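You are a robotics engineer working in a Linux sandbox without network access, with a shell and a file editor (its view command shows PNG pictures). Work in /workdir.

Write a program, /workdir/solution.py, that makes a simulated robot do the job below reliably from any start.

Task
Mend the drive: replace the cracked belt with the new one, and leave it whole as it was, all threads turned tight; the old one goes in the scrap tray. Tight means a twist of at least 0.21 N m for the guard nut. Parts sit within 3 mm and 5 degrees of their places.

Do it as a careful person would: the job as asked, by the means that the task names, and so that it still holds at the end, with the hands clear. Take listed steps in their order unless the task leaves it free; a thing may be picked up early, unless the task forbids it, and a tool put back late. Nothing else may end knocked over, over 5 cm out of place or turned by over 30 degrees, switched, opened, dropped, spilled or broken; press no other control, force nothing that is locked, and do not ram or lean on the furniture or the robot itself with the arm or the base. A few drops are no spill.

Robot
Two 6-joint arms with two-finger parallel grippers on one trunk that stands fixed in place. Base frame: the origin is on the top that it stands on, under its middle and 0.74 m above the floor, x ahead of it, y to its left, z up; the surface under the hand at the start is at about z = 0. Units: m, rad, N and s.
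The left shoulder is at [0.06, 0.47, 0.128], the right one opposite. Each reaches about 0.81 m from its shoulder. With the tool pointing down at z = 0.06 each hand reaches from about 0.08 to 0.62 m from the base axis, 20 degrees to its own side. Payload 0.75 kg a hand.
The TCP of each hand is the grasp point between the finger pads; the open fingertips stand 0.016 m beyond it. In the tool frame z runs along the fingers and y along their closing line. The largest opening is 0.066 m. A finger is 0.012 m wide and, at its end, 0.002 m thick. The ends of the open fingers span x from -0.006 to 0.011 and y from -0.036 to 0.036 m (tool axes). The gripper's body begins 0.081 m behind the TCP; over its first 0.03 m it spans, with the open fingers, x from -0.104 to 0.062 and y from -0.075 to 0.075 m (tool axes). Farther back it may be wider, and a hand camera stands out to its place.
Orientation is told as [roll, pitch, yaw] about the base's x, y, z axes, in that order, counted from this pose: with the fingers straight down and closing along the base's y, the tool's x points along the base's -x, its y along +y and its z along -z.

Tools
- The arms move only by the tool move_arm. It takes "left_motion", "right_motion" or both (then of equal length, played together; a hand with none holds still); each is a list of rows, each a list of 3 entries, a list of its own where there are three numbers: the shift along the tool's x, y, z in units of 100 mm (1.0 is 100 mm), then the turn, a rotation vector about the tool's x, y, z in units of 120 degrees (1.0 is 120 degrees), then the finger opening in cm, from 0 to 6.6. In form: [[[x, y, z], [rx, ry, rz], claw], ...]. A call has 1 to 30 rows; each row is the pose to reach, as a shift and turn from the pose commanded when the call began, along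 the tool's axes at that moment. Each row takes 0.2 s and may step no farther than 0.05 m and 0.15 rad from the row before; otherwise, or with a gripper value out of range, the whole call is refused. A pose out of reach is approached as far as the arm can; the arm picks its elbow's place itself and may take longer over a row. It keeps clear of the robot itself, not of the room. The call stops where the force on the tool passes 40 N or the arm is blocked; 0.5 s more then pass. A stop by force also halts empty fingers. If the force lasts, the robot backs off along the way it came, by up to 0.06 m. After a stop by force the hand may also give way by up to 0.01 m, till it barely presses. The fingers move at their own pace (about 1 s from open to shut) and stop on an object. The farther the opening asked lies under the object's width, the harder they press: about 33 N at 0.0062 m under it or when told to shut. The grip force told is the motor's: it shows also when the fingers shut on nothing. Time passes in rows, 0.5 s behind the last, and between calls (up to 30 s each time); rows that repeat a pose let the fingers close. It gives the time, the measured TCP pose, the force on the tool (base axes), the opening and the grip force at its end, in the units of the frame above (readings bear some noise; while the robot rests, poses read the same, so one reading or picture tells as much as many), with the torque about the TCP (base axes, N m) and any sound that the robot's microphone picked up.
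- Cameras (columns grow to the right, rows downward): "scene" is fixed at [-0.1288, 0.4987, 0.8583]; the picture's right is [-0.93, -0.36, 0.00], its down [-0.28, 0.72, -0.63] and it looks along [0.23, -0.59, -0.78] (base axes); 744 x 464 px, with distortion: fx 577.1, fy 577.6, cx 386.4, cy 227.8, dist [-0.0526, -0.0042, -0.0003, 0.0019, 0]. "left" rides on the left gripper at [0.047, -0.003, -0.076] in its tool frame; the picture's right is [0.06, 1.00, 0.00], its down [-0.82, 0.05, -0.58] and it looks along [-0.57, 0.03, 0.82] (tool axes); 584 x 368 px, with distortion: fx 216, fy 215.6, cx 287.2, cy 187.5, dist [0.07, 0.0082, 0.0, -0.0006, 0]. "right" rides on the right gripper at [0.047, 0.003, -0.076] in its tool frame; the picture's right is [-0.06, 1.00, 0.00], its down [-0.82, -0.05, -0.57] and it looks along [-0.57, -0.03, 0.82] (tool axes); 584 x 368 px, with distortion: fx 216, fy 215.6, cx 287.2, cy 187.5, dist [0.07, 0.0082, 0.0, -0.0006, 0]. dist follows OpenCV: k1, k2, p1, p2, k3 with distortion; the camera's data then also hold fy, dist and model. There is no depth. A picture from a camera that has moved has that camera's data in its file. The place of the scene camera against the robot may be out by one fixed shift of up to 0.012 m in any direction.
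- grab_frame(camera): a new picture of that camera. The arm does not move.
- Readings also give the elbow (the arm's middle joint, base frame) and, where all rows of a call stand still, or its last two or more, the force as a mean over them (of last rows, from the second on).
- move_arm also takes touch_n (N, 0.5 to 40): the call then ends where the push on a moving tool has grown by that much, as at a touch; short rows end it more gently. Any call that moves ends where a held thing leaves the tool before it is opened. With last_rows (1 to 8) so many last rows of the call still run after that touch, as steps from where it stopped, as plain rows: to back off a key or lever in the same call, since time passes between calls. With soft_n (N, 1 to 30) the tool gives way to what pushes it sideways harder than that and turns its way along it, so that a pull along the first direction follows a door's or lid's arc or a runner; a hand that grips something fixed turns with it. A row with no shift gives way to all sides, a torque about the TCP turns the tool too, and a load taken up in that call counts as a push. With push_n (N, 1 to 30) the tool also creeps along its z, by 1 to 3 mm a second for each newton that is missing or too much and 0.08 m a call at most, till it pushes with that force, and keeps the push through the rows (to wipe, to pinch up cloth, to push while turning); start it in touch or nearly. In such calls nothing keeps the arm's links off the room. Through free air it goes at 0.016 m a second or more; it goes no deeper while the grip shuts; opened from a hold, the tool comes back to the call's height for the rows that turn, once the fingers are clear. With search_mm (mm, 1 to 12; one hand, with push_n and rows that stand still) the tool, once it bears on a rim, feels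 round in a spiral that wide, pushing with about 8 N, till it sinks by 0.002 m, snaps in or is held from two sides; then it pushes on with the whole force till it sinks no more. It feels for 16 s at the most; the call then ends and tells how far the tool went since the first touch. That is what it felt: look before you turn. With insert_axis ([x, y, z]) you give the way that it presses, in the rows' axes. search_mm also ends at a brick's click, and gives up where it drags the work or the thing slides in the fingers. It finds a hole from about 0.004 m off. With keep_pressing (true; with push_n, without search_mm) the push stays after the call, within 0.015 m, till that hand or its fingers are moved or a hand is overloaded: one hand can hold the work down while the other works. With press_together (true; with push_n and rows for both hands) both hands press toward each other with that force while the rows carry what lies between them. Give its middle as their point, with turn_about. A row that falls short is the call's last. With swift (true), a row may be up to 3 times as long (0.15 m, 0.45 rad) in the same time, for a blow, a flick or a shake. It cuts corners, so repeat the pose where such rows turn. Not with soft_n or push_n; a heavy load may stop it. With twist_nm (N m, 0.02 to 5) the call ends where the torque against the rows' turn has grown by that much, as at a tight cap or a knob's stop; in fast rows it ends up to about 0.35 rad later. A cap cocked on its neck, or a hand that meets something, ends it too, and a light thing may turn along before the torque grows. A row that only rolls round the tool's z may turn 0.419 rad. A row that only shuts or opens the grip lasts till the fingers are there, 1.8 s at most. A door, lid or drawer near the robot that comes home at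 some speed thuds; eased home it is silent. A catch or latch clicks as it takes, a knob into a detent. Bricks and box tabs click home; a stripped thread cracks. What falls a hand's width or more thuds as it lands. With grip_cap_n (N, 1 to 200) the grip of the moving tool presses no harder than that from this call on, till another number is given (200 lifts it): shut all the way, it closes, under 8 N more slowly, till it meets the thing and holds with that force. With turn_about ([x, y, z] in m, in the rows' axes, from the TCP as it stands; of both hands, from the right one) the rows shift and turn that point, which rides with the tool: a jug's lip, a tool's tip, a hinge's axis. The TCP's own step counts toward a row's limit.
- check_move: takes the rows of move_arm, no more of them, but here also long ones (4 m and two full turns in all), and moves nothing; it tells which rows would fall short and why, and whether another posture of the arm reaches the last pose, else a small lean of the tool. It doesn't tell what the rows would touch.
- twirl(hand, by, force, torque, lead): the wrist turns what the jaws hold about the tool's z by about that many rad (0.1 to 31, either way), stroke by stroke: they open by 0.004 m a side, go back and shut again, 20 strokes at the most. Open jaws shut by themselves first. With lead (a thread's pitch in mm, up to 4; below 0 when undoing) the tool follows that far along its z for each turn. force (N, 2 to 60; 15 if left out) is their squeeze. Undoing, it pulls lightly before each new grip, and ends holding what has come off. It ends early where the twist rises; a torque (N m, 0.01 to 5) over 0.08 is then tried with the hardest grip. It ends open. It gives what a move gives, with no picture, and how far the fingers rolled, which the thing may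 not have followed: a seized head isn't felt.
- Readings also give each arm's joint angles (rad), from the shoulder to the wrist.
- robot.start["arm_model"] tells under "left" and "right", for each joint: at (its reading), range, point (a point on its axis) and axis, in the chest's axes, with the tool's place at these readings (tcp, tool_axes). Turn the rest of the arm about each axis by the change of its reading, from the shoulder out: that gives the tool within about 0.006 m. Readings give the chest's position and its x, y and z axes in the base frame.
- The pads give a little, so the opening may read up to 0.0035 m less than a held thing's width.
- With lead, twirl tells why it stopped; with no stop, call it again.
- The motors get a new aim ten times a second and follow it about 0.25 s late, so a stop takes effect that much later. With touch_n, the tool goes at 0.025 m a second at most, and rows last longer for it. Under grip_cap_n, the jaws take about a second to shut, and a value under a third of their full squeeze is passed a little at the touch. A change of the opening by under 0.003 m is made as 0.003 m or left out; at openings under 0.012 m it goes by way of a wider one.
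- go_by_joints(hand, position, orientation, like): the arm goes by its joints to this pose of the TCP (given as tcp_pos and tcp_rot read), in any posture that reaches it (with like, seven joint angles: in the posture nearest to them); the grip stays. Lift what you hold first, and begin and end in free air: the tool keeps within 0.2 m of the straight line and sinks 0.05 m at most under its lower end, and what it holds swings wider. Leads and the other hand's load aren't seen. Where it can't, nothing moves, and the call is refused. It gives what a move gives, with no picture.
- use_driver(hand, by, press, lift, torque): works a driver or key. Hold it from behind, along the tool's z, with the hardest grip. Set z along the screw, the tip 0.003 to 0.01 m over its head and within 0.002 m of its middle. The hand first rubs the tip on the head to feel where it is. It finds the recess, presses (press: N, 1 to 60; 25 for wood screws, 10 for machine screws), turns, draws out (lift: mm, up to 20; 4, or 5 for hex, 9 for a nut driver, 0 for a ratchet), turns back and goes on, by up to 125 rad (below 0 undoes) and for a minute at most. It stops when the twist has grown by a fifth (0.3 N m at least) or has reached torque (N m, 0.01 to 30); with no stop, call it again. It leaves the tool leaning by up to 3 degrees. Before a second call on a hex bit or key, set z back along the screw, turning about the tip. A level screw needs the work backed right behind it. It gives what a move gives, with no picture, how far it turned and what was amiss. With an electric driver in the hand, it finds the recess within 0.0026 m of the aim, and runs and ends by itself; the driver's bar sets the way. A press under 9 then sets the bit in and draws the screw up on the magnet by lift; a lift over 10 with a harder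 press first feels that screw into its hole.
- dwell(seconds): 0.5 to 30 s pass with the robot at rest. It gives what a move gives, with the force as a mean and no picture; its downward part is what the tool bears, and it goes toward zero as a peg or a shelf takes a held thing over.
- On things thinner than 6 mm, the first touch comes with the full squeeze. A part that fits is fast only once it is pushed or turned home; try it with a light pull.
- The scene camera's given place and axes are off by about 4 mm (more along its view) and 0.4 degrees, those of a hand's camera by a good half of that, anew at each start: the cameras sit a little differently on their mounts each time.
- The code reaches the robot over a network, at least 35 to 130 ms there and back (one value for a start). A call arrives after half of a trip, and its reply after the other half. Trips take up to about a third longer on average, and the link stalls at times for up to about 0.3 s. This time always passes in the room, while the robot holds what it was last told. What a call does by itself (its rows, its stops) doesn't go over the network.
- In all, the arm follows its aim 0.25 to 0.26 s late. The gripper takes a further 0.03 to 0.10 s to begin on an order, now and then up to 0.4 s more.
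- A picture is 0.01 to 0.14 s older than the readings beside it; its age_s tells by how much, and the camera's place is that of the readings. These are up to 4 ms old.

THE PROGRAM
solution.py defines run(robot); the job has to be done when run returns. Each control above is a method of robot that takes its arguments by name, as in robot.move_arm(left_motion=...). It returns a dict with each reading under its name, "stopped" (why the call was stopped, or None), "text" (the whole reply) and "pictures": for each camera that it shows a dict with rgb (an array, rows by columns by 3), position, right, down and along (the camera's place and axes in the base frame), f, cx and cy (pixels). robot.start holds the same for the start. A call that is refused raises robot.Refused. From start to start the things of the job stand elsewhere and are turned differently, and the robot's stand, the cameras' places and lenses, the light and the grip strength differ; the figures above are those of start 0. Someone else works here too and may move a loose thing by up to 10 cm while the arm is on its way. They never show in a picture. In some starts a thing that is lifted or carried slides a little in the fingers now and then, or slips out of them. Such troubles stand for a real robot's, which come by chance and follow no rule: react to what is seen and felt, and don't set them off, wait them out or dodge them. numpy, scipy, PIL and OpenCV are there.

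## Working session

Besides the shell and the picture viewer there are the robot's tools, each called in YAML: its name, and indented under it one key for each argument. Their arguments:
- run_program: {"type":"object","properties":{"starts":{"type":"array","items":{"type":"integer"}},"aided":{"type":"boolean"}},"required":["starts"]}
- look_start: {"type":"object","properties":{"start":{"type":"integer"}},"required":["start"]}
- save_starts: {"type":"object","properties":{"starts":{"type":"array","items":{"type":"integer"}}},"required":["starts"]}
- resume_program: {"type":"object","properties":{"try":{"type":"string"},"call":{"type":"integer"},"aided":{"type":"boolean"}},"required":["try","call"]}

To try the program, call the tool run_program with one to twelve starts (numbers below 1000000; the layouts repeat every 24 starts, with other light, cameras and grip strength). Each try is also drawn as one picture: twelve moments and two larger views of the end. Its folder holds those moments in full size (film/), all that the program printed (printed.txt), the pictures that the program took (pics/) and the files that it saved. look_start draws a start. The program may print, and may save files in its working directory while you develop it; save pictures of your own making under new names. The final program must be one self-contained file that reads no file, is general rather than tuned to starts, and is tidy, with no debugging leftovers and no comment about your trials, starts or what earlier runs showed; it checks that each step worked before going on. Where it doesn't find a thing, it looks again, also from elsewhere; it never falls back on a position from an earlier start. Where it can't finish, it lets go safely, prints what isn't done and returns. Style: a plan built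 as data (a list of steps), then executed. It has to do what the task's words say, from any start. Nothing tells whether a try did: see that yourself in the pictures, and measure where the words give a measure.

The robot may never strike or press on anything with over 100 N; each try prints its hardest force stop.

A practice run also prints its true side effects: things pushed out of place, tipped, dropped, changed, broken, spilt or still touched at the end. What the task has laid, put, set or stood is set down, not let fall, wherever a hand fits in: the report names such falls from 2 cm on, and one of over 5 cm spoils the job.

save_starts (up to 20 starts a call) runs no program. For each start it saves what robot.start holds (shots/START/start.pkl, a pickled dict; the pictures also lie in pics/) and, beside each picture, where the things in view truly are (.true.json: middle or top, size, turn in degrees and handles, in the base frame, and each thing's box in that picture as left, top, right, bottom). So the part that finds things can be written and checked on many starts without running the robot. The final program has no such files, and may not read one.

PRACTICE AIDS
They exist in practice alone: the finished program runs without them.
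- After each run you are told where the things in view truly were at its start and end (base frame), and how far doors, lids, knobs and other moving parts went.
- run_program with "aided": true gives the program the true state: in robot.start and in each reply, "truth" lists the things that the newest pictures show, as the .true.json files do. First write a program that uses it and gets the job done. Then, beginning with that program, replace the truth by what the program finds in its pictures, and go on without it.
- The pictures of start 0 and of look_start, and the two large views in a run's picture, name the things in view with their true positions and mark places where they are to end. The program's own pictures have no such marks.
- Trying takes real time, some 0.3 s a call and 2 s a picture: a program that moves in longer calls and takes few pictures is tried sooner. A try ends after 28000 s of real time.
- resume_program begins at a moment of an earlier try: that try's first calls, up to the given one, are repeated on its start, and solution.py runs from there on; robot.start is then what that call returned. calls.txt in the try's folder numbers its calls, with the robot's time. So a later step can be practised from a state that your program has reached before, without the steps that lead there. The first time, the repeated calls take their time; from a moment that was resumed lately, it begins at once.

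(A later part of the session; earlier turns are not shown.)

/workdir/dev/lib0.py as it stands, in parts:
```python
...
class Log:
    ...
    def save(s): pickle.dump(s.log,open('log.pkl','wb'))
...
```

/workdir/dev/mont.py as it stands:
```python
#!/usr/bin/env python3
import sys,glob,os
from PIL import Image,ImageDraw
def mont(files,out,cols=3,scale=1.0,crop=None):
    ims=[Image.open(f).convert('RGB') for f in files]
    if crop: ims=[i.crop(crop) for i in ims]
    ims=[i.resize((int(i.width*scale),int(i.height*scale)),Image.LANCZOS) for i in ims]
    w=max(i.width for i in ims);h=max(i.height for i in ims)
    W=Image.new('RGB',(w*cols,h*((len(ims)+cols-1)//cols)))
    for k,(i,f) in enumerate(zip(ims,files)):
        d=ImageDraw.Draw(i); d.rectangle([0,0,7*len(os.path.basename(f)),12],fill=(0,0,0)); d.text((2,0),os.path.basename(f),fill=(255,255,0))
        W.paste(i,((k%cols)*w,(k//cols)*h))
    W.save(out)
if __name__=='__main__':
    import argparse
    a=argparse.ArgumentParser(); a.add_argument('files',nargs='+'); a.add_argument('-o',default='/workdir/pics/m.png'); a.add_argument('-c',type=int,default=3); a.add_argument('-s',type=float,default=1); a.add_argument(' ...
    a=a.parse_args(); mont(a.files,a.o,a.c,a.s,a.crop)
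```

```bash
cd /workdir/runs/005_start0; ls; ls pics/*.png | tr '\n' ' '; sed -n 17,55p printed.txt | cut -c1-130; ../../dev/mont.py $(ls pics/*left.png | sed -n 2,17p) $(ls pics/*right.png | sed -n 2,6p) -c 4 -s 0.85
```

```text
calls.txt
film
film.png
log.pkl
pics
printed.txt
solution.py
pics/000_left.png pics/000_right.png pics/000_scene.png pics/003_left.png pics/006_left.png pics/008_left.png pics/010_left.png pics/013_left.png pics/015_left.png pics/017_left.png pics/020_left.png pics/022_left.png pics/025_left.png pics/027_left.png pics/029_left.png pics/032_left.png pics/034_left.png pics/036_left.png pics/039_left.png pics/060_left.png pics/082_left.png pics/103_left.png pics/107_right.png pics/110_right.png pics/112_right.png pics/115_right.png pics/117_right.png left go [0.12 0.2  0.2 ] err [-1.9  0.8 -1.6] [-0.2 -0.7 -0.1] F [-1.0, 4.5, -2.0] T [-0.13, -0.02, 0.01] gap 0.065 1.2 stop None 
left go [0.121 0.2   0.2  ] err [-1.1  0.4 -0.5] [-0.1 -0.7 -0.2] F [-1.6, 3.6, -2.7] T [-0.19, -0.08, 0.01] gap 0.0659 0.0 stop N
left go [0.122 0.2   0.2  ] err [-1.3  0.8 -0.2] [-0.2 -0.7 -0.1] F [-1.4, 3.3, -2.9] T [-0.17, -0.07, 0.03] gap 0.0659 0.1 stop N
left go [0.123 0.2   0.2  ] err [-0.5  1.1 -0.2] [-0.2 -0.7 -0.1] F [-1.2, 2.5, -3.1] T [-0.14, -0.05, -0.02] gap 0.0659 0.0 stop 
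left go [0.124 0.2   0.2  ] err [-0.4  1.6 -0.1] [-0.2 -0.7 -0.1] F [-1.0, 2.9, -2.6] T [-0.18, -0.05, 0.02] gap 0.0659 0.1 stop N
left go [0.126 0.2   0.2  ] err [-1.4  1.5  0. ] [-0.2 -0.7 -0.1] F [0.4, 1.9, -1.6] T [-0.13, -0.08, -0.02] gap 0.0659 0.0 stop N
left go [0.128 0.2   0.2  ] err [-1.7  1.8  0.1] [-0.2 -0.7 -0.2] F [-1.0, 3.7, -1.7] T [-0.21, -0.09, 0.01] gap 0.0659 0.1 stop N
left go [0.127 0.2   0.2  ] err [-0.7  1.7  0.3] [-0.2 -0.6 -0.2] F [-0.8, 3.8, -1.8] T [-0.15, -0.06, 0.0] gap 0.0659 0.0 stop No
left go [0.126 0.2   0.2  ] err [0.3 1.7 0.5] [-0.2 -0.6 -0.2] F [-0.7, 2.0, -1.7] T [-0.13, -0.06, 0.03] gap 0.0659 0.0 stop None
left go [0.125 0.2   0.2  ] err [0.7 1.5 0.6] [-0.2 -0.6 -0.2] F [0.1, 3.4, -2.8] T [-0.13, -0.07, 0.01] gap 0.0659 0.0 stop None 
left go [0.124 0.2   0.2  ] err [-0.4  0.9  0.9] [-0.2 -0.6 -0.2] F [0.1, 2.7, -2.7] T [-0.15, -0.11, 0.0] gap 0.0659 0.1 stop Non
left go [0.122 0.2   0.2  ] err [0.4 0.7 0.8] [-0.1 -0.5 -0.2] F [0.5, 2.9, -2.5] T [-0.19, -0.1, 0.0] gap 0.0659 0.1 stop None t 
left go [0.12 0.2  0.2 ] err [0.8 0.3 0.9] [-0.1 -0.5 -0.2] F [0.1, -0.3, -1.2] T [-0.16, -0.04, -0.01] gap 0.0659 0.0 stop None t
left go [0.118 0.2   0.2  ] err [ 0.1 -0.4  0.8] [-0.1 -0.5 -0.2] F [0.8, -1.6, 0.6] T [-0.01, -0.02, 0.01] gap 0.0659 0.0 stop No
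left go [0.116 0.2   0.2  ] err [ 1.7 -0.4  0.7] [-0.1 -0.5 -0.2] F [1.1, 0.0, 0.5] T [-0.06, -0.02, 0.01] gap 0.0659 0.2 stop Non
left go [0.114 0.2   0.2  ] err [ 1.5 -0.6  0.8] [-0.1 -0.5 -0.2] F [1.1, -1.5, 0.7] T [-0.04, -0.01, -0.05] gap 0.0659 0.1 stop N
left go [0.115 0.2   0.2  ] err [ 0.4 -0.5  0.7] [-0.1 -0.6 -0.2] F [0.4, -1.0, 0.2] T [-0.16, -0.01, 0.01] gap 0.0659 0.0 stop No
left go [0.117 0.2   0.2  ] err [-0.3 -0.2  0.8] [-0.1 -0.6 -0.2] F [-0.3, -1.1, -0.1] T [-0.13, -0.04, -0.01] gap 0.0659 0.2 stop
left go [0.12 0.2  0.2 ] err [-0.8  0.2  0.7] [-0.  -0.5 -0.2] F [-0.6, 1.8, -0.3] T [-0.08, -0.04, 0.03] gap 0.0659 0.0 stop None
left go [0.12  0.201 0.2  ] err [-0.3 -0.6  0.7] [ 0.  -0.6 -0.1] F [0.2, -2.0, 1.4] T [-0.01, -0.01, 0.05] gap 0.0659 0.1 stop No
left go [0.12  0.202 0.2  ] err [-0.2 -1.5  0.5] [ 0.  -0.6 -0.1] F [0.9, -2.6, 1.7] T [-0.01, -0.01, 0.03] gap 0.0659 0.1 stop No
left go [0.12  0.203 0.2  ] err [-0.1 -2.3  0.4] [ 0.  -0.6 -0.1] F [1.1, -4.2, 1.2] T [-0.09, -0.03, 0.05] gap 0.0659 0.0 stop No
left go [0.12  0.204 0.2  ] err [-0.2 -2.1 -1. ] [ 0.3 -0.5 -0.1] F [-0.1, -4.5, 1.6] T [-0.09, -0.03, 0.01] gap 0.0659 0.1 stop N
left go [0.12  0.206 0.2  ] err [ 0.3 -2.  -2.8] [ 0.6 -0.5 -0.1] F [0.5, -5.3, 0.9] T [-0.07, -0.02, -0.02] gap 0.0659 0.0 stop N
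left go [0.12  0.208 0.2  ] err [ 0.1 -2.3 -2.7] [ 0.6 -0.4 -0.1] F [1.2, -5.6, 1.7] T [-0.11, -0.03, -0.03] gap 0.0659 0.1 stop N
left go [0.12  0.207 0.2  ] err [ 0.2 -1.  -2.8] [ 0.6 -0.5 -0.1] F [0.3, -3.7, 0.7] T [-0.11, -0.05, 0.01] gap 0.0659 0.0 stop No
left go [0.12  0.206 0.2  ] err [ 0.3  0.1 -2.8] [ 0.6 -0.5 -0.1] F [-0.2, -1.2, -0.3] T [-0.09, -0.03, -0.04] gap 0.0659 0.0 stop
left go [0.12  0.205 0.2  ] err [ 0.3  1.1 -2.7] [ 0.6 -0.4 -0.1] F [-0.4, -0.6, -1.9] T [-0.07, 0.01, -0.03] gap 0.0659 0.1 stop 
left go [0.12  0.204 0.2  ] err [ 0.3  2.  -2.6] [ 0.6 -0.4 -0.1] F [-1.0, 0.4, -1.1] T [-0.08, -0.04, -0.02] gap 0.0659 0.1 stop 
left go [0.12  0.202 0.2  ] err [ 0.5  2.8 -1. ] [ 0.3 -0.5 -0.1] F [-0.7, 2.6, -2.8] T [-0.08, -0.03, 0.01] gap 0.0659 0.0 stop N
left go [0.12 0.2  0.2 ] err [0.8 3.4 0.2] [ 0.  -0.5 -0.1] F [-1.5, 3.5, -2.0] T [0.03, -0.01, 0.02] gap 0.0659 0.1 stop None t 5
left go [0.12  0.198 0.2  ] err [0.9 3.5 0.5] [ 0.  -0.6 -0.2] F [-1.6, 4.1, -2.0] T [0.0, -0.02, 0.02] gap 0.0659 0.2 stop None t
left go [0.12  0.196 0.2  ] err [0.8 3.8 0.9] [ 0.  -0.6 -0.2] F [-0.2, 4.4, -1.5] T [-0.05, -0.03, -0.02] gap 0.0659 0.1 stop Non
left go [0.12  0.194 0.2  ] err [0.4 4.1 0.5] [ 0.1 -0.6 -0.2] F [-1.4, 4.2, -1.8] T [0.06, -0.02, 0.0] gap 0.0659 0.0 stop None t
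left go [0.12  0.195 0.2  ] err [0.3 2.6 0.8] [ 0.1 -0.6 -0.2] F [0.2, 3.4, -1.3] T [-0.02, -0.04, -0.03] gap 0.0659 0.0 stop None
left go [0.12  0.197 0.2  ] err [0.3 0.6 0.8] [ 0.1 -0.6 -0.2] F [-0.1, -0.4, 0.9] T [0.07, 0.03, -0.03] gap 0.0659 0.1 stop None 
left go [0.12 0.2  0.2 ] err [ 0.  -1.4 -0.5] [ 0.3 -0.4 -0.2] F [0.1, -3.8, 1.3] T [0.04, 0.0, -0.01] gap 0.0659 0.1 stop None t 
left go [0.12  0.2   0.201] err [ 0.2 -1.2 -1.6] [ 0.3 -0.5 -0.1] F [0.2, -1.9, -0.8] T [-0.14, -0.05, -0.01] gap 0.0659 0.1 stop 
left go [0.12  0.2   0.202] err [ 0.7 -0.8 -2.8] [ 0.4 -0.4 -0.1] F [0.2, -2.0, -0.5] T [-0.18, -0.06, 0.01] gap 0.0659 0.2 stop N
```

View /workdir/pics/m.png

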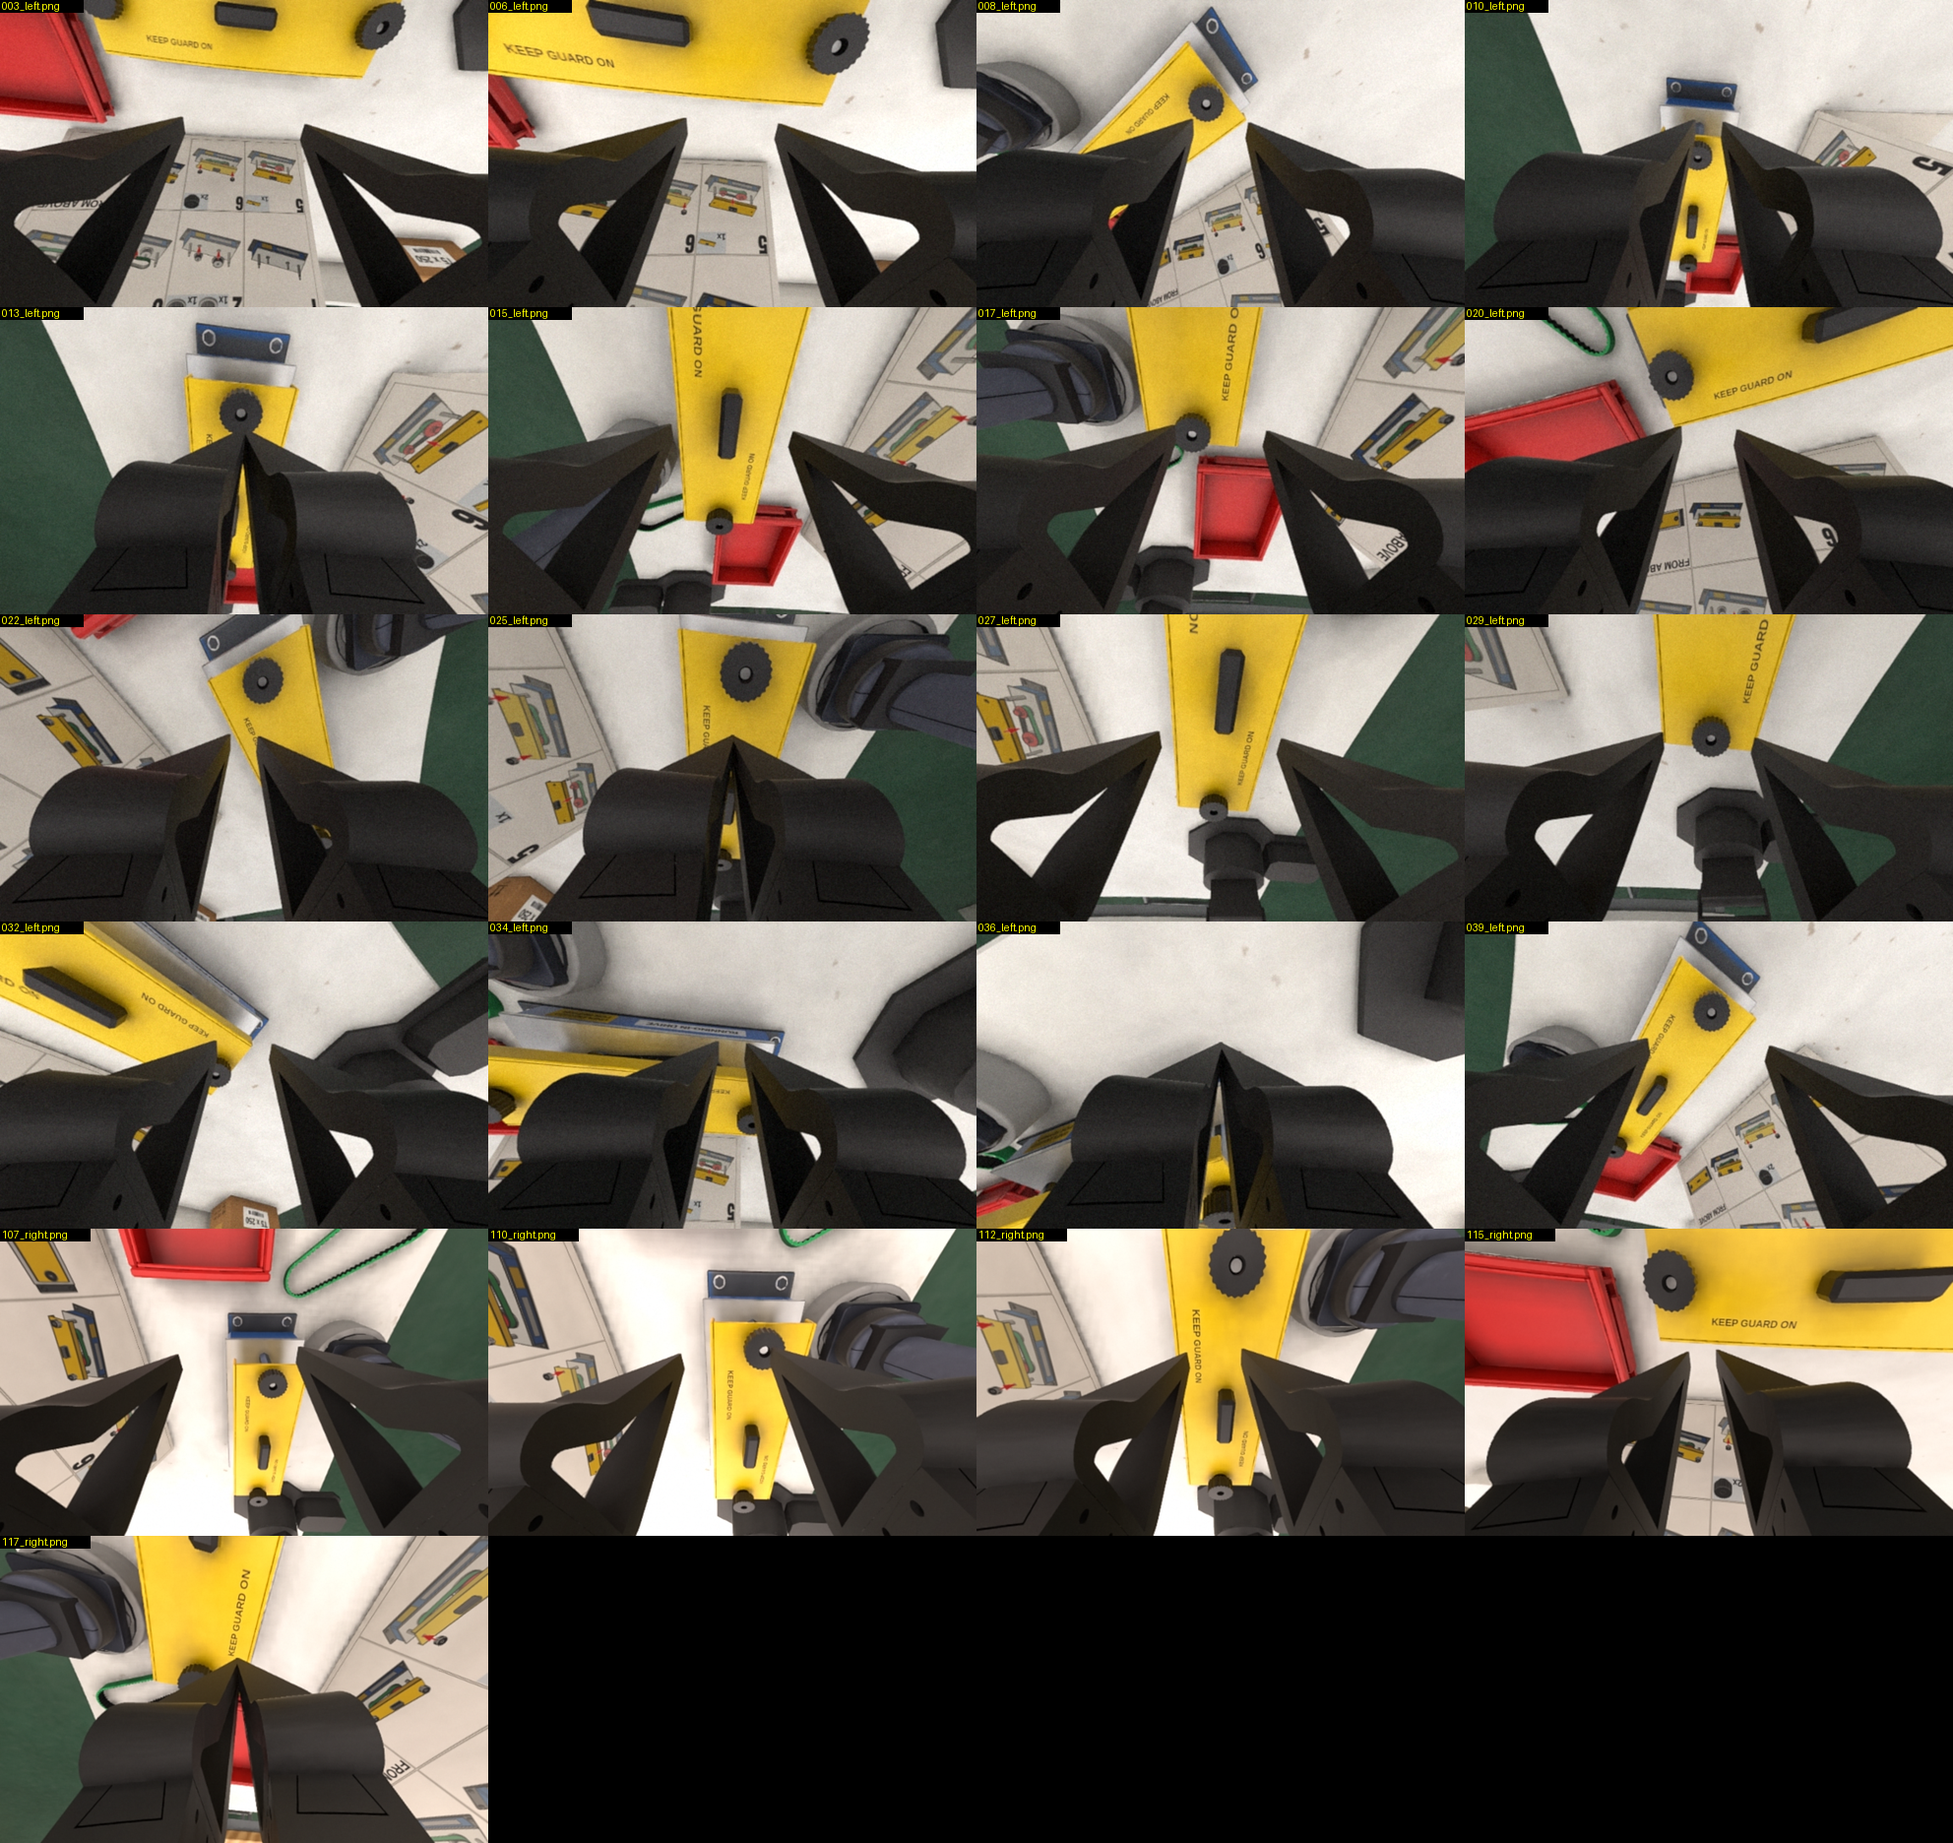

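```bash
cd /workdir; python3 -c "
from PIL import Image
fs=[('runs/005_start0/pics/013_left.png',(200,0,400,170)),('runs/005_start0/pics/110_right.png',(220,30,420,200)),('runs/005_start0/pics/008_left.png',(180,0,380,170)),('runs/004_start0/pics/010_left.png',(180,160,380,330)),('runs/005_start0/pics/032_left.png',(0,0,200,170)),('runs/005_start0/pics/032_left.png',(150,20,350,190)),('shots/3/pics/000_scene.png',(170,240,410,444)),('shots/13/pics/000_scene.png',(270,210,480,388)),('shots/21/pics/000_scene.png',(210,240,440,435))]
W=Image.new('RGB',(2100,1785))
for k,(f,c) in enumerate(fs): W.paste(Image.open(f).crop(c).resize((700,595),Image.BICUBIC),((k%3)*700,(k//3)*595))
W.save('pics/m.png')"
```

```text
(no output)
```

View /workdir/pics/m.png

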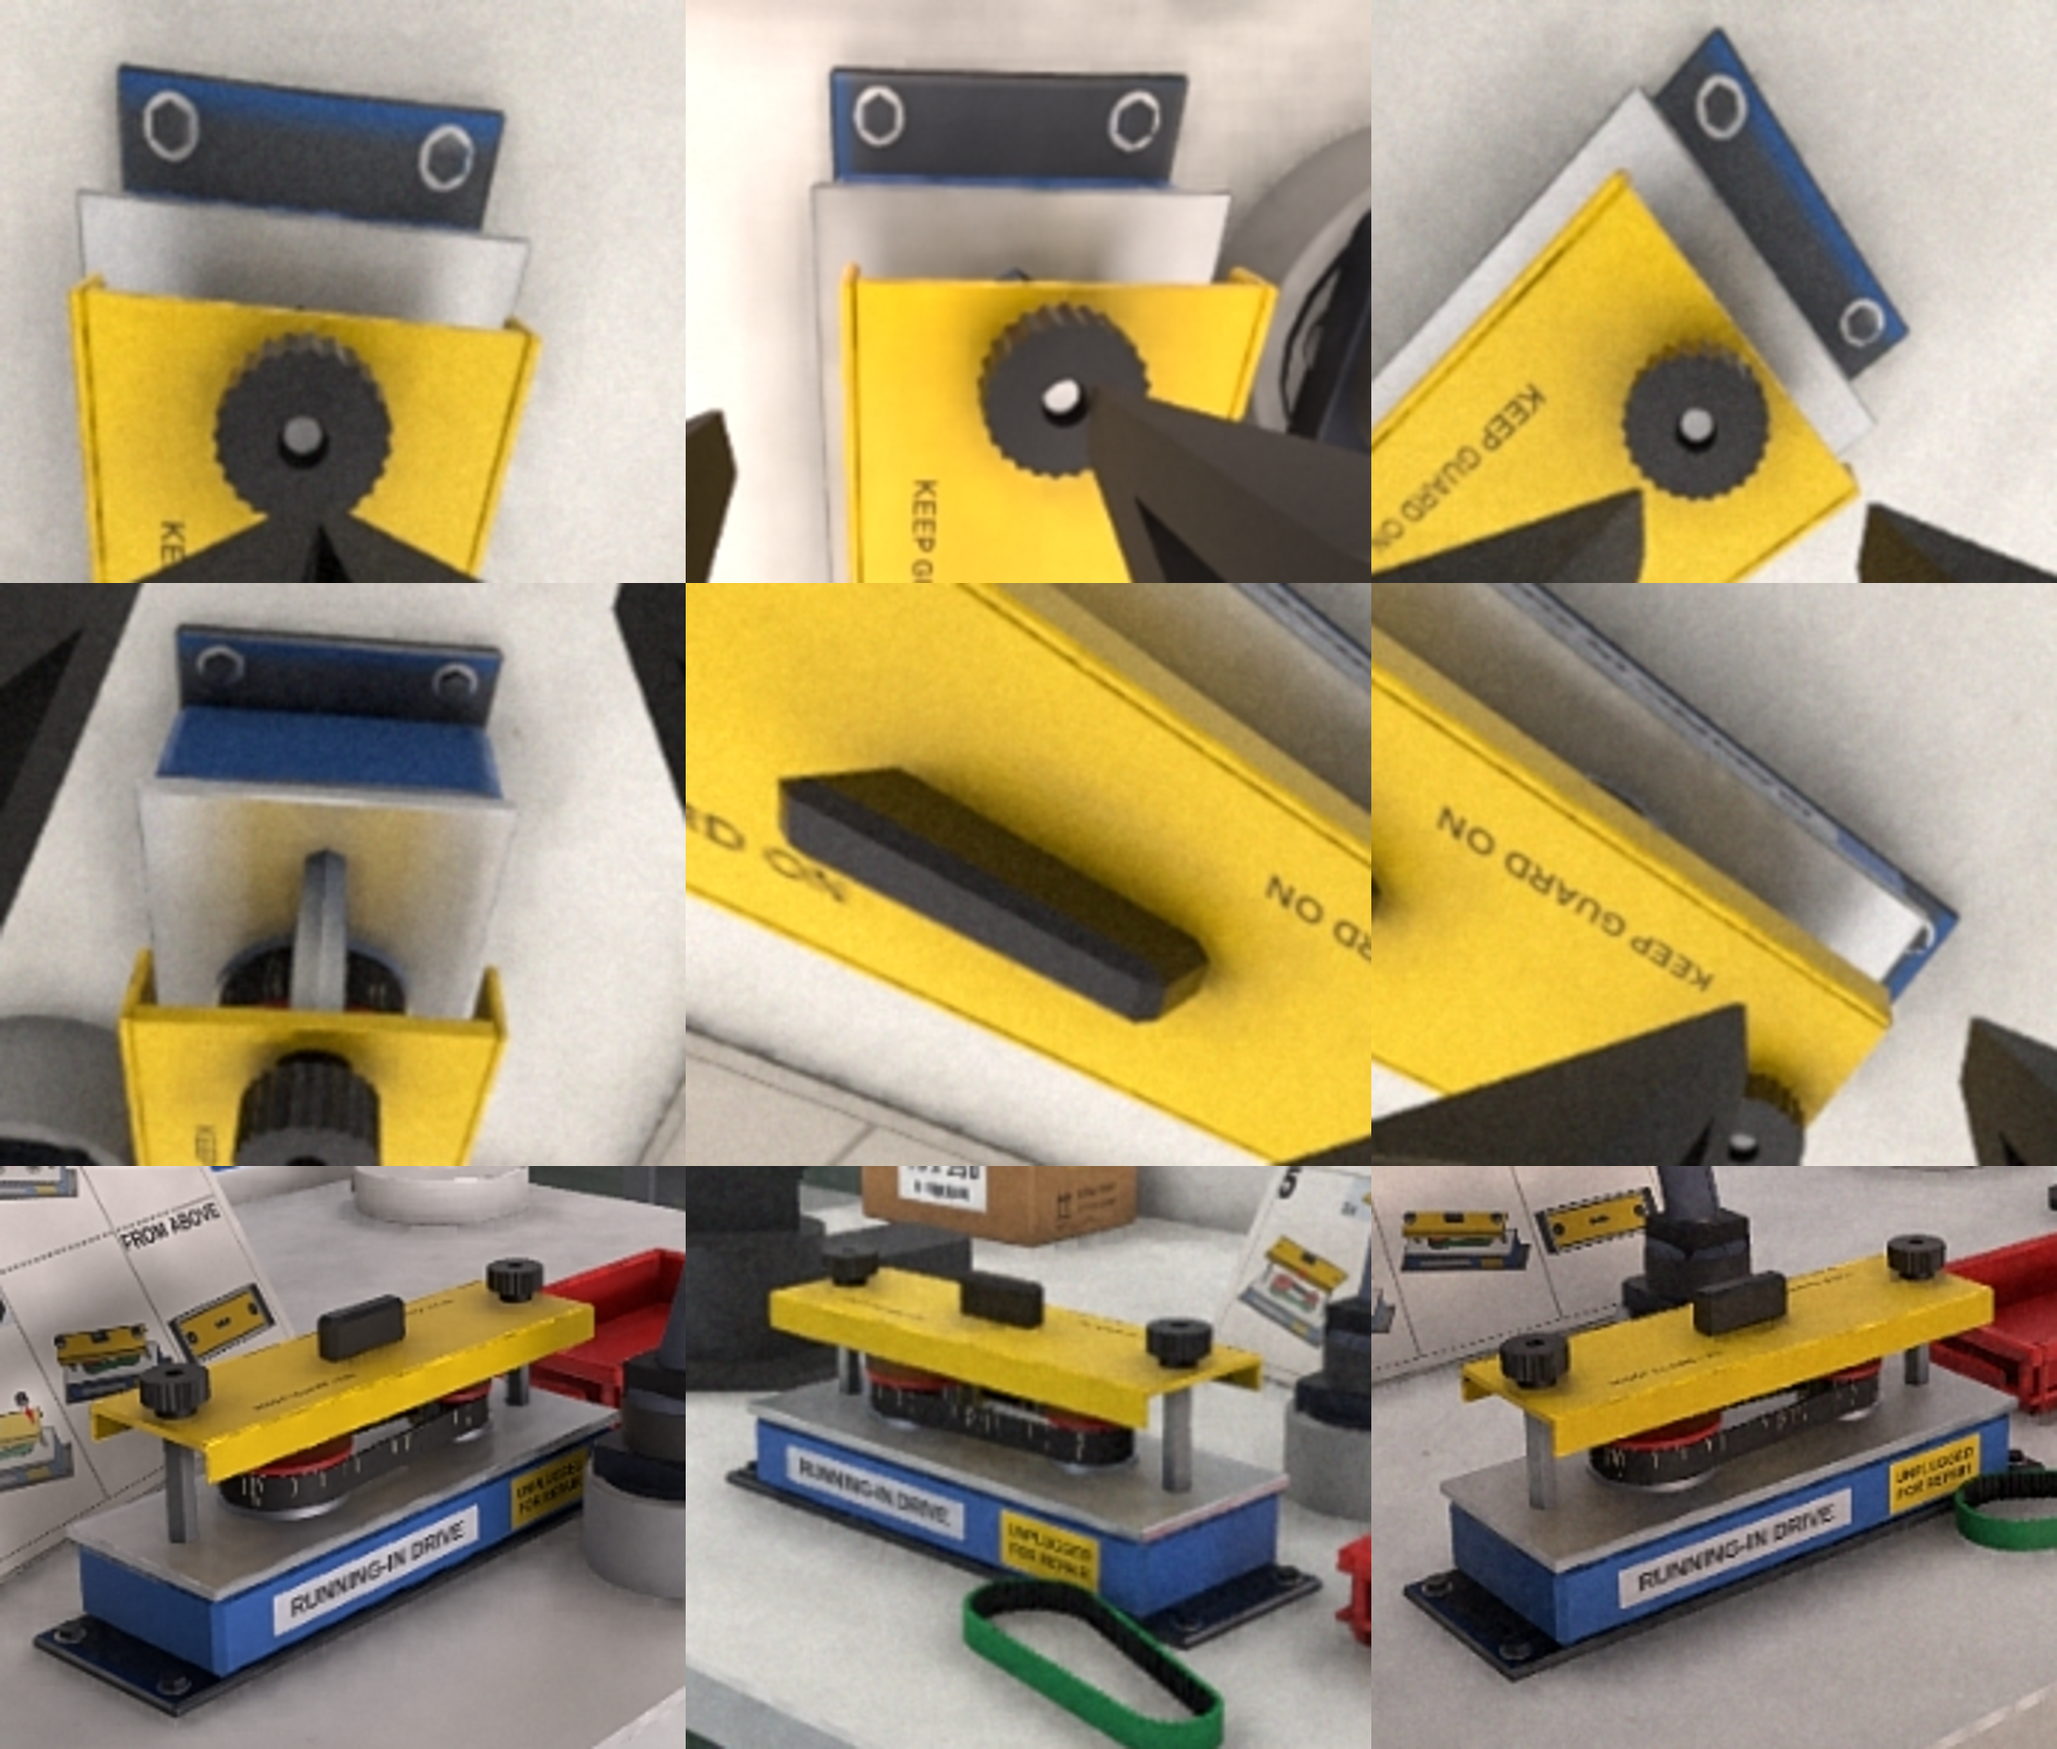

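```bash
cd /workdir; cat > dev/vis0.py <<'EOF'
import numpy as np, cv2, pickle
from scipy.spatial.transform import Rotation as Rot
from scipy import ndimage
np.set_printoptions(suppress=True,linewidth=200)
R0=np.diag([-1.,1.,-1.])
def rpy2R(r): return Rot.from_euler('xyz',r).as_matrix()@R0
def pose(p=(0,0,0),R=None):
    T=np.eye(4); T[:3,3]=p
    if R is not None: T[:3,:3]=R
    return T
def rot(v): return cv2.Rodrigues(np.asarray(v,float))[0]
def rotvec(R): return Rot.from_matrix(R[:3,:3]).as_rotvec()
def flat(x,y,yaw,z=0): return pose((x,y,z),rot([0,0,yaw]))
def inv(T): return pose(-T[:3,:3].T@T[:3,3],T[:3,:3].T)
def apply(T,P): return np.asarray(P)@T[:3,:3].T+T[:3,3]
def nudge(T,d): return pose(T[:3,3]+d[:3],rot(d[3:])@T[:3,:3])
def diff(A,B): return np.r_[A[:3,3]-B[:3,3],rotvec(A[:3,:3]@B[:3,:3].T)]
def unit(v): return v/np.maximum(np.linalg.norm(v,axis=-1,keepdims=True),1e-12)
def tcp(r,side): return pose(r[side+'_tcp_pos'],rpy2R(r[side+'_tcp_rot']))
class Pic:
    def __init__(s,d):
        s.rgb=np.asarray(d['rgb']); s.h,s.w=s.rgb.shape[:2]
        u,_,v=np.linalg.svd(np.array([d['right'],d['down'],d['along']]).T)
        s.told=pose(d['position'],u@v); s.T=s.told.copy()
        s.K=np.array([[d['f'],0,d['cx']],[0,d.get('fy',d['f']),d['cy']],[0,0,1]]); s.dist=np.array(d.get('dist',[0]*5),float)
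        img=cv2.GaussianBlur(s.rgb.astype(np.float32),(0,0),0.6)
        px=img.reshape(-1,3)[::7]; lo=px.min(1); 
        s.white=np.median(px[lo>=np.percentile(lo,88)],0)
        s.img=img/s.white
    def project(s,P,T=None):
        Q=apply(inv(s.T if T is None else T),P); z=np.maximum(Q[...,2],1e-4)
        x,y=Q[...,0]/z,Q[...,1]/z; r=x*x+y*y; k1,k2,p1,p2,k3=s.dist
        rc=np.minimum(r,3.0)
        g=1+rc*(k1+rc*(k2+rc*k3))
        return np.stack([s.K[0,0]*(x*g+2*p1*x*y+p2*(rc+2*x*x))+s.K[0,2],s.K[1,1]*(y*g+p1*(rc+2*y*y)+2*p2*x*y)+s.K[1,2]],-1)
    def rays(s,uv):
        uv=np.asarray(uv,float)
        xy=cv2.undistortPointsIter(uv.reshape(-1,1,2),s.K,s.dist,None,None,(3,20,1e-7))[:,0]
        return unit(np.c_[xy,np.ones(len(xy))]@s.T[:3,:3].T).reshape(uv.shape[:-1]+(3,))
    def onplane(s,uv,z):
        d=s.rays(uv); return s.T[:3,3]+d*((z-s.T[2,3])/d[...,2:])
    def sample(s,uv,img=None):
        uv=uv.astype(np.float32)
        return cv2.remap(s.img if img is None else img,uv[...,0],uv[...,1],cv2.INTER_CUBIC,borderMode=cv2.BORDER_REPLICATE)
def load(path):
    log=pickle.load(open(path,'rb')); out=[]; last=None
    for k,(n,kw,r,note) in enumerate(log):
        if 'left_tcp_pos' in r: last=r
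        for c,d in (r.get('pictures') or {}).items():
            p=Pic(d); p.name=c; p.read=last; p.call=k; p.truth=r.get('truth'); out.append(p)
    return log,out
EOF
cat > dev/t1.py <<'EOF'
import sys; sys.path.insert(0,'/workdir/dev')
from vis0 import *
ims=[]
for s in (0,2,5):
    log,pics=load(f'/workdir/runs/005_start{s}/log.pkl')
    g=[t for t in log[0][2]['truth'] if t['name']=='belt guard'][0]
    D=flat(*g['centre'][:2],np.radians(g['yaw']))
    hp=[p for p in pics if p.name!='scene'][2:]
    print((inv(tcp(hp[0].read,hp[0].name))@hp[0].told).round(4))
    for p in [hp[i] for i in (2,4,5,8,12,19,21,22)]:
        im=p.rgb.copy()
        C=np.array([[-.128,-.041,.108],[.128,-.041,.108],[.128,.041,.108],[-.128,.041,.108],[-.128,-.041,.108]])
        P=np.vstack([np.linspace(C[i],C[i+1],60) for i in range(4)]+[np.c_[x+.015*np.cos(np.arange(0,6.3,.1)),.015*np.sin(np.arange(0,6.3,.1)),np.full(63,.126)] for x in(-.112,.112)])
        for u in p.project(apply(D,P)):
            if np.abs(u).max()<2000: cv2.circle(im,tuple(u.round().astype(int)),1,(255,0,255),-1)
        ims.append(cv2.resize(im,None,fx=.8,fy=.8,interpolation=cv2.INTER_AREA))
cv2.imwrite('/workdir/pics/m.png',np.vstack([np.hstack(ims[i:i+4]) for i in range(0,len(ims),4)])[...,::-1])
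EOF
python3 dev/t1.py
```

```text
[[ 0.0605 -0.8164 -0.5743  0.0472]
 [ 0.9982  0.0498  0.0344 -0.0024]
 [ 0.0005 -0.5754  0.8179 -0.0757]
 [ 0.      0.      0.      1.    ]]
[[-0.0611 -0.8175 -0.5726  0.0471]
 [ 0.9981 -0.0495 -0.0359  0.0031]
 [ 0.001  -0.5738  0.819  -0.0753]
 [ 0.      0.      0.      1.    ]]
[[ 0.0621 -0.8155 -0.5755  0.0475]
 [ 0.9981  0.051   0.0354 -0.0023]
 [ 0.0004 -0.5766  0.8171 -0.0757]
 [ 0.      0.      0.      1.    ]]
```

View /workdir/pics/m.png

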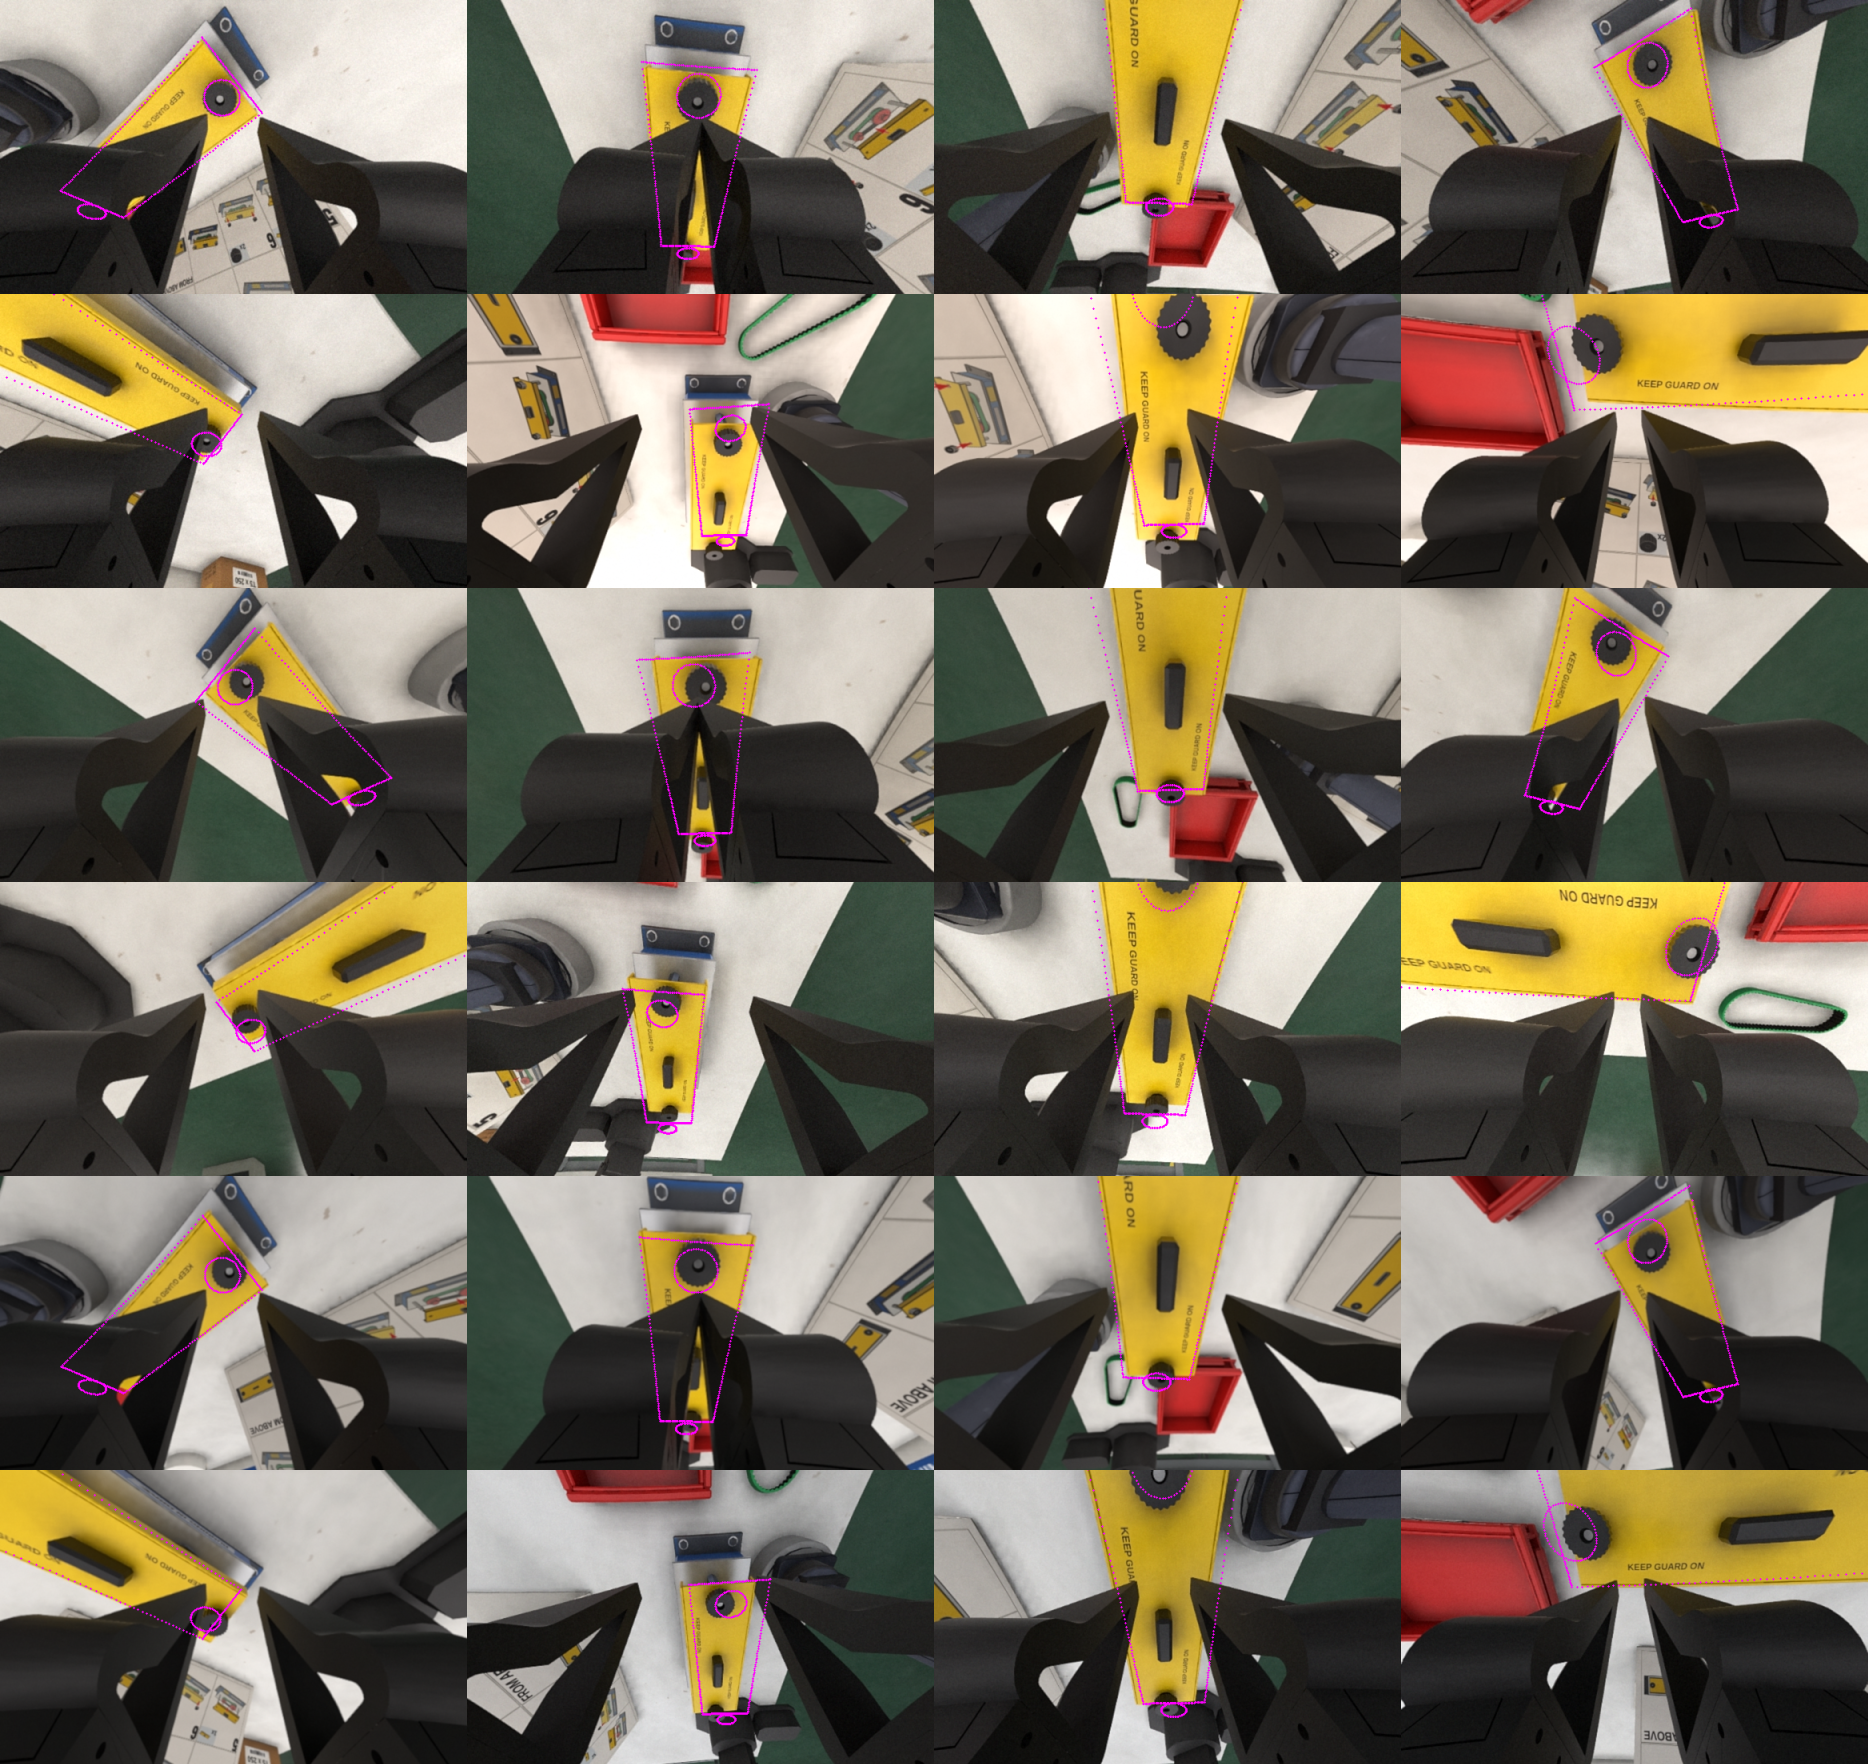

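```bash
cd /workdir; cat > dev/t2.py <<'EOF'
import sys; sys.path.insert(0,'/workdir/dev')
from vis0 import *
log,pics=load(f'/workdir/runs/005_start0/log.pkl')
hp=[p for p in pics if p.name=='left'][1:]
by={}
for p in hp: by.setdefault(round(p.read['left_finger_gap'],3),[]).append(p)
print({k:len(v) for k,v in by.items()})
ims=[]
for g in sorted(by):
    if len(by[g])<3: continue
    m=np.max([p.rgb for p in by[g]],0)
    m=(255*(m/255.)**0.5).astype(np.uint8)
    m=cv2.resize(m,None,fx=1.7,fy=1.7,interpolation=cv2.INTER_CUBIC)
    for u in range(0,584,50): m[::6,int(u*1.7)]=(0,255,255); cv2.putText(m,str(u),(int(u*1.7),12),0,.4,(255,0,0))
    for u in range(0,368,50): m[int(u*1.7),::6]=(0,255,255); cv2.putText(m,str(u),(0,int(u*1.7)),0,.4,(255,0,0))
    cv2.putText(m,str(g),(20,60),0,1,(255,0,0))
    ims.append(m)
p=hp[2]; m=(255*(p.rgb/255.)**0.4).astype(np.uint8)[120:225,210:376]
ims.append(cv2.resize(m,ims[0].shape[1::-1],interpolation=cv2.INTER_CUBIC))
cv2.imwrite('/workdir/pics/m.png',np.vstack([np.hstack(ims[i:i+2]) for i in range(0,6,2)])[...,::-1])
for s in range(24):
    d=pickle.load(open(f'/workdir/shots/{s}/start.pkl','rb'))
    for c in ('left','right'):
        p=Pic(d['pictures'][c]); M=inv(tcp(d,c))@p.told
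        if s<8: print(s,c,p.K[[0,1,0,1],[0,1,2,2]],p.dist,(M[:3,3]*1000).round(1),M[:3,2].round(3),p.rgb.shape)
EOF
python3 dev/t2.py
```

```text
{0.066: 6, 0.05: 3, 0.03: 3, 0.015: 3, 0.0: 3, 0.065: 1}
0 left [216.  215.6 287.2 187.5] [ 0.07    0.0082  0.     -0.0006  0.    ] [ 47.2  -1.7 -75.3] [-0.574  0.033  0.818] (368, 584, 3)
0 right [216.  215.6 287.2 187.5] [ 0.07    0.0082  0.     -0.0006  0.    ] [ 46.7   2.6 -75.3] [-0.573 -0.035  0.818] (368, 584, 3)
1 left [216.  215.6 287.2 187.5] [ 0.07    0.0082  0.     -0.0006  0.    ] [ 47.7  -3.4 -75.5] [-0.573  0.034  0.819] (368, 584, 3)
1 right [216.  215.6 287.2 187.5] [ 0.07    0.0082  0.     -0.0006  0.    ] [ 46.9   2.9 -75.2] [-0.573 -0.035  0.819] (368, 584, 3)
2 left [216.  215.6 287.2 187.5] [ 0.07    0.0082  0.     -0.0006  0.    ] [ 47.2  -3.5 -75.8] [-0.574  0.034  0.818] (368, 584, 3)
2 right [216.  215.6 287.2 187.5] [ 0.07    0.0082  0.     -0.0006  0.    ] [ 47.    2.8 -75.2] [-0.573 -0.034  0.819] (368, 584, 3)
3 left [216.  215.6 287.2 187.5] [ 0.07    0.0082  0.     -0.0006  0.    ] [ 46.6  -2.1 -75.8] [-0.572  0.032  0.819] (368, 584, 3)
3 right [216.  215.6 287.2 187.5] [ 0.07    0.0082  0.     -0.0006  0.    ] [ 46.8   2.7 -75.3] [-0.573 -0.035  0.819] (368, 584, 3)
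4 left [216.  215.6 287.2 187.5] [ 0.07    0.0082  0.     -0.0006  0.    ] [ 47.1  -2.3 -75.4] [-0.574  0.035  0.818] (368, 584, 3)
4 right [216.  215.6 287.2 187.5] [ 0.07    0.0082  0.     -0.0006  0.    ] [ 47.    2.7 -75.4] [-0.574 -0.035  0.818] (368, 584, 3)
5 left [216.  215.6 287.2 187.5] [ 0.07    0.0082  0.     -0.0006  0.    ] [ 47.3  -1.7 -75.5] [-0.575  0.035  0.817] (368, 584, 3)
5 right [216.  215.6 287.2 187.5] [ 0.07    0.0082  0.     -0.0006  0.    ] [ 46.6   2.8 -74.9] [-0.575 -0.034  0.817] (368, 584, 3)
6 left [216.  215.6 287.2 187.5] [ 0.07    0.0082  0.     -0.0006  0.    ] [ 47.5  -3.3 -75.8] [-0.572  0.035  0.819] (368, 584, 3)
6 right [216.  215.6 287.2 187.5] [ 0.07    0.0082  0.     -0.0006  0.    ] [ 48.1   3.3 -74.3] [-0.573 -0.035  0.819] (368, 584, 3)
7 left [216.  215.6 287.2 187.5] [ 0.07    0.0082  0.     -0.0006  0.    ] [ 46.8  -3.6 -75.4] [-0.574  0.034  0.818] (368, 584, 3)
7 right [216.  215.6 287.2 187.5] [ 0.07    0.0082  0.     -0.0006  0.    ] [ 47.    3.1 -75.2] [-0.574 -0.035  0.818] (368, 584, 3)
```

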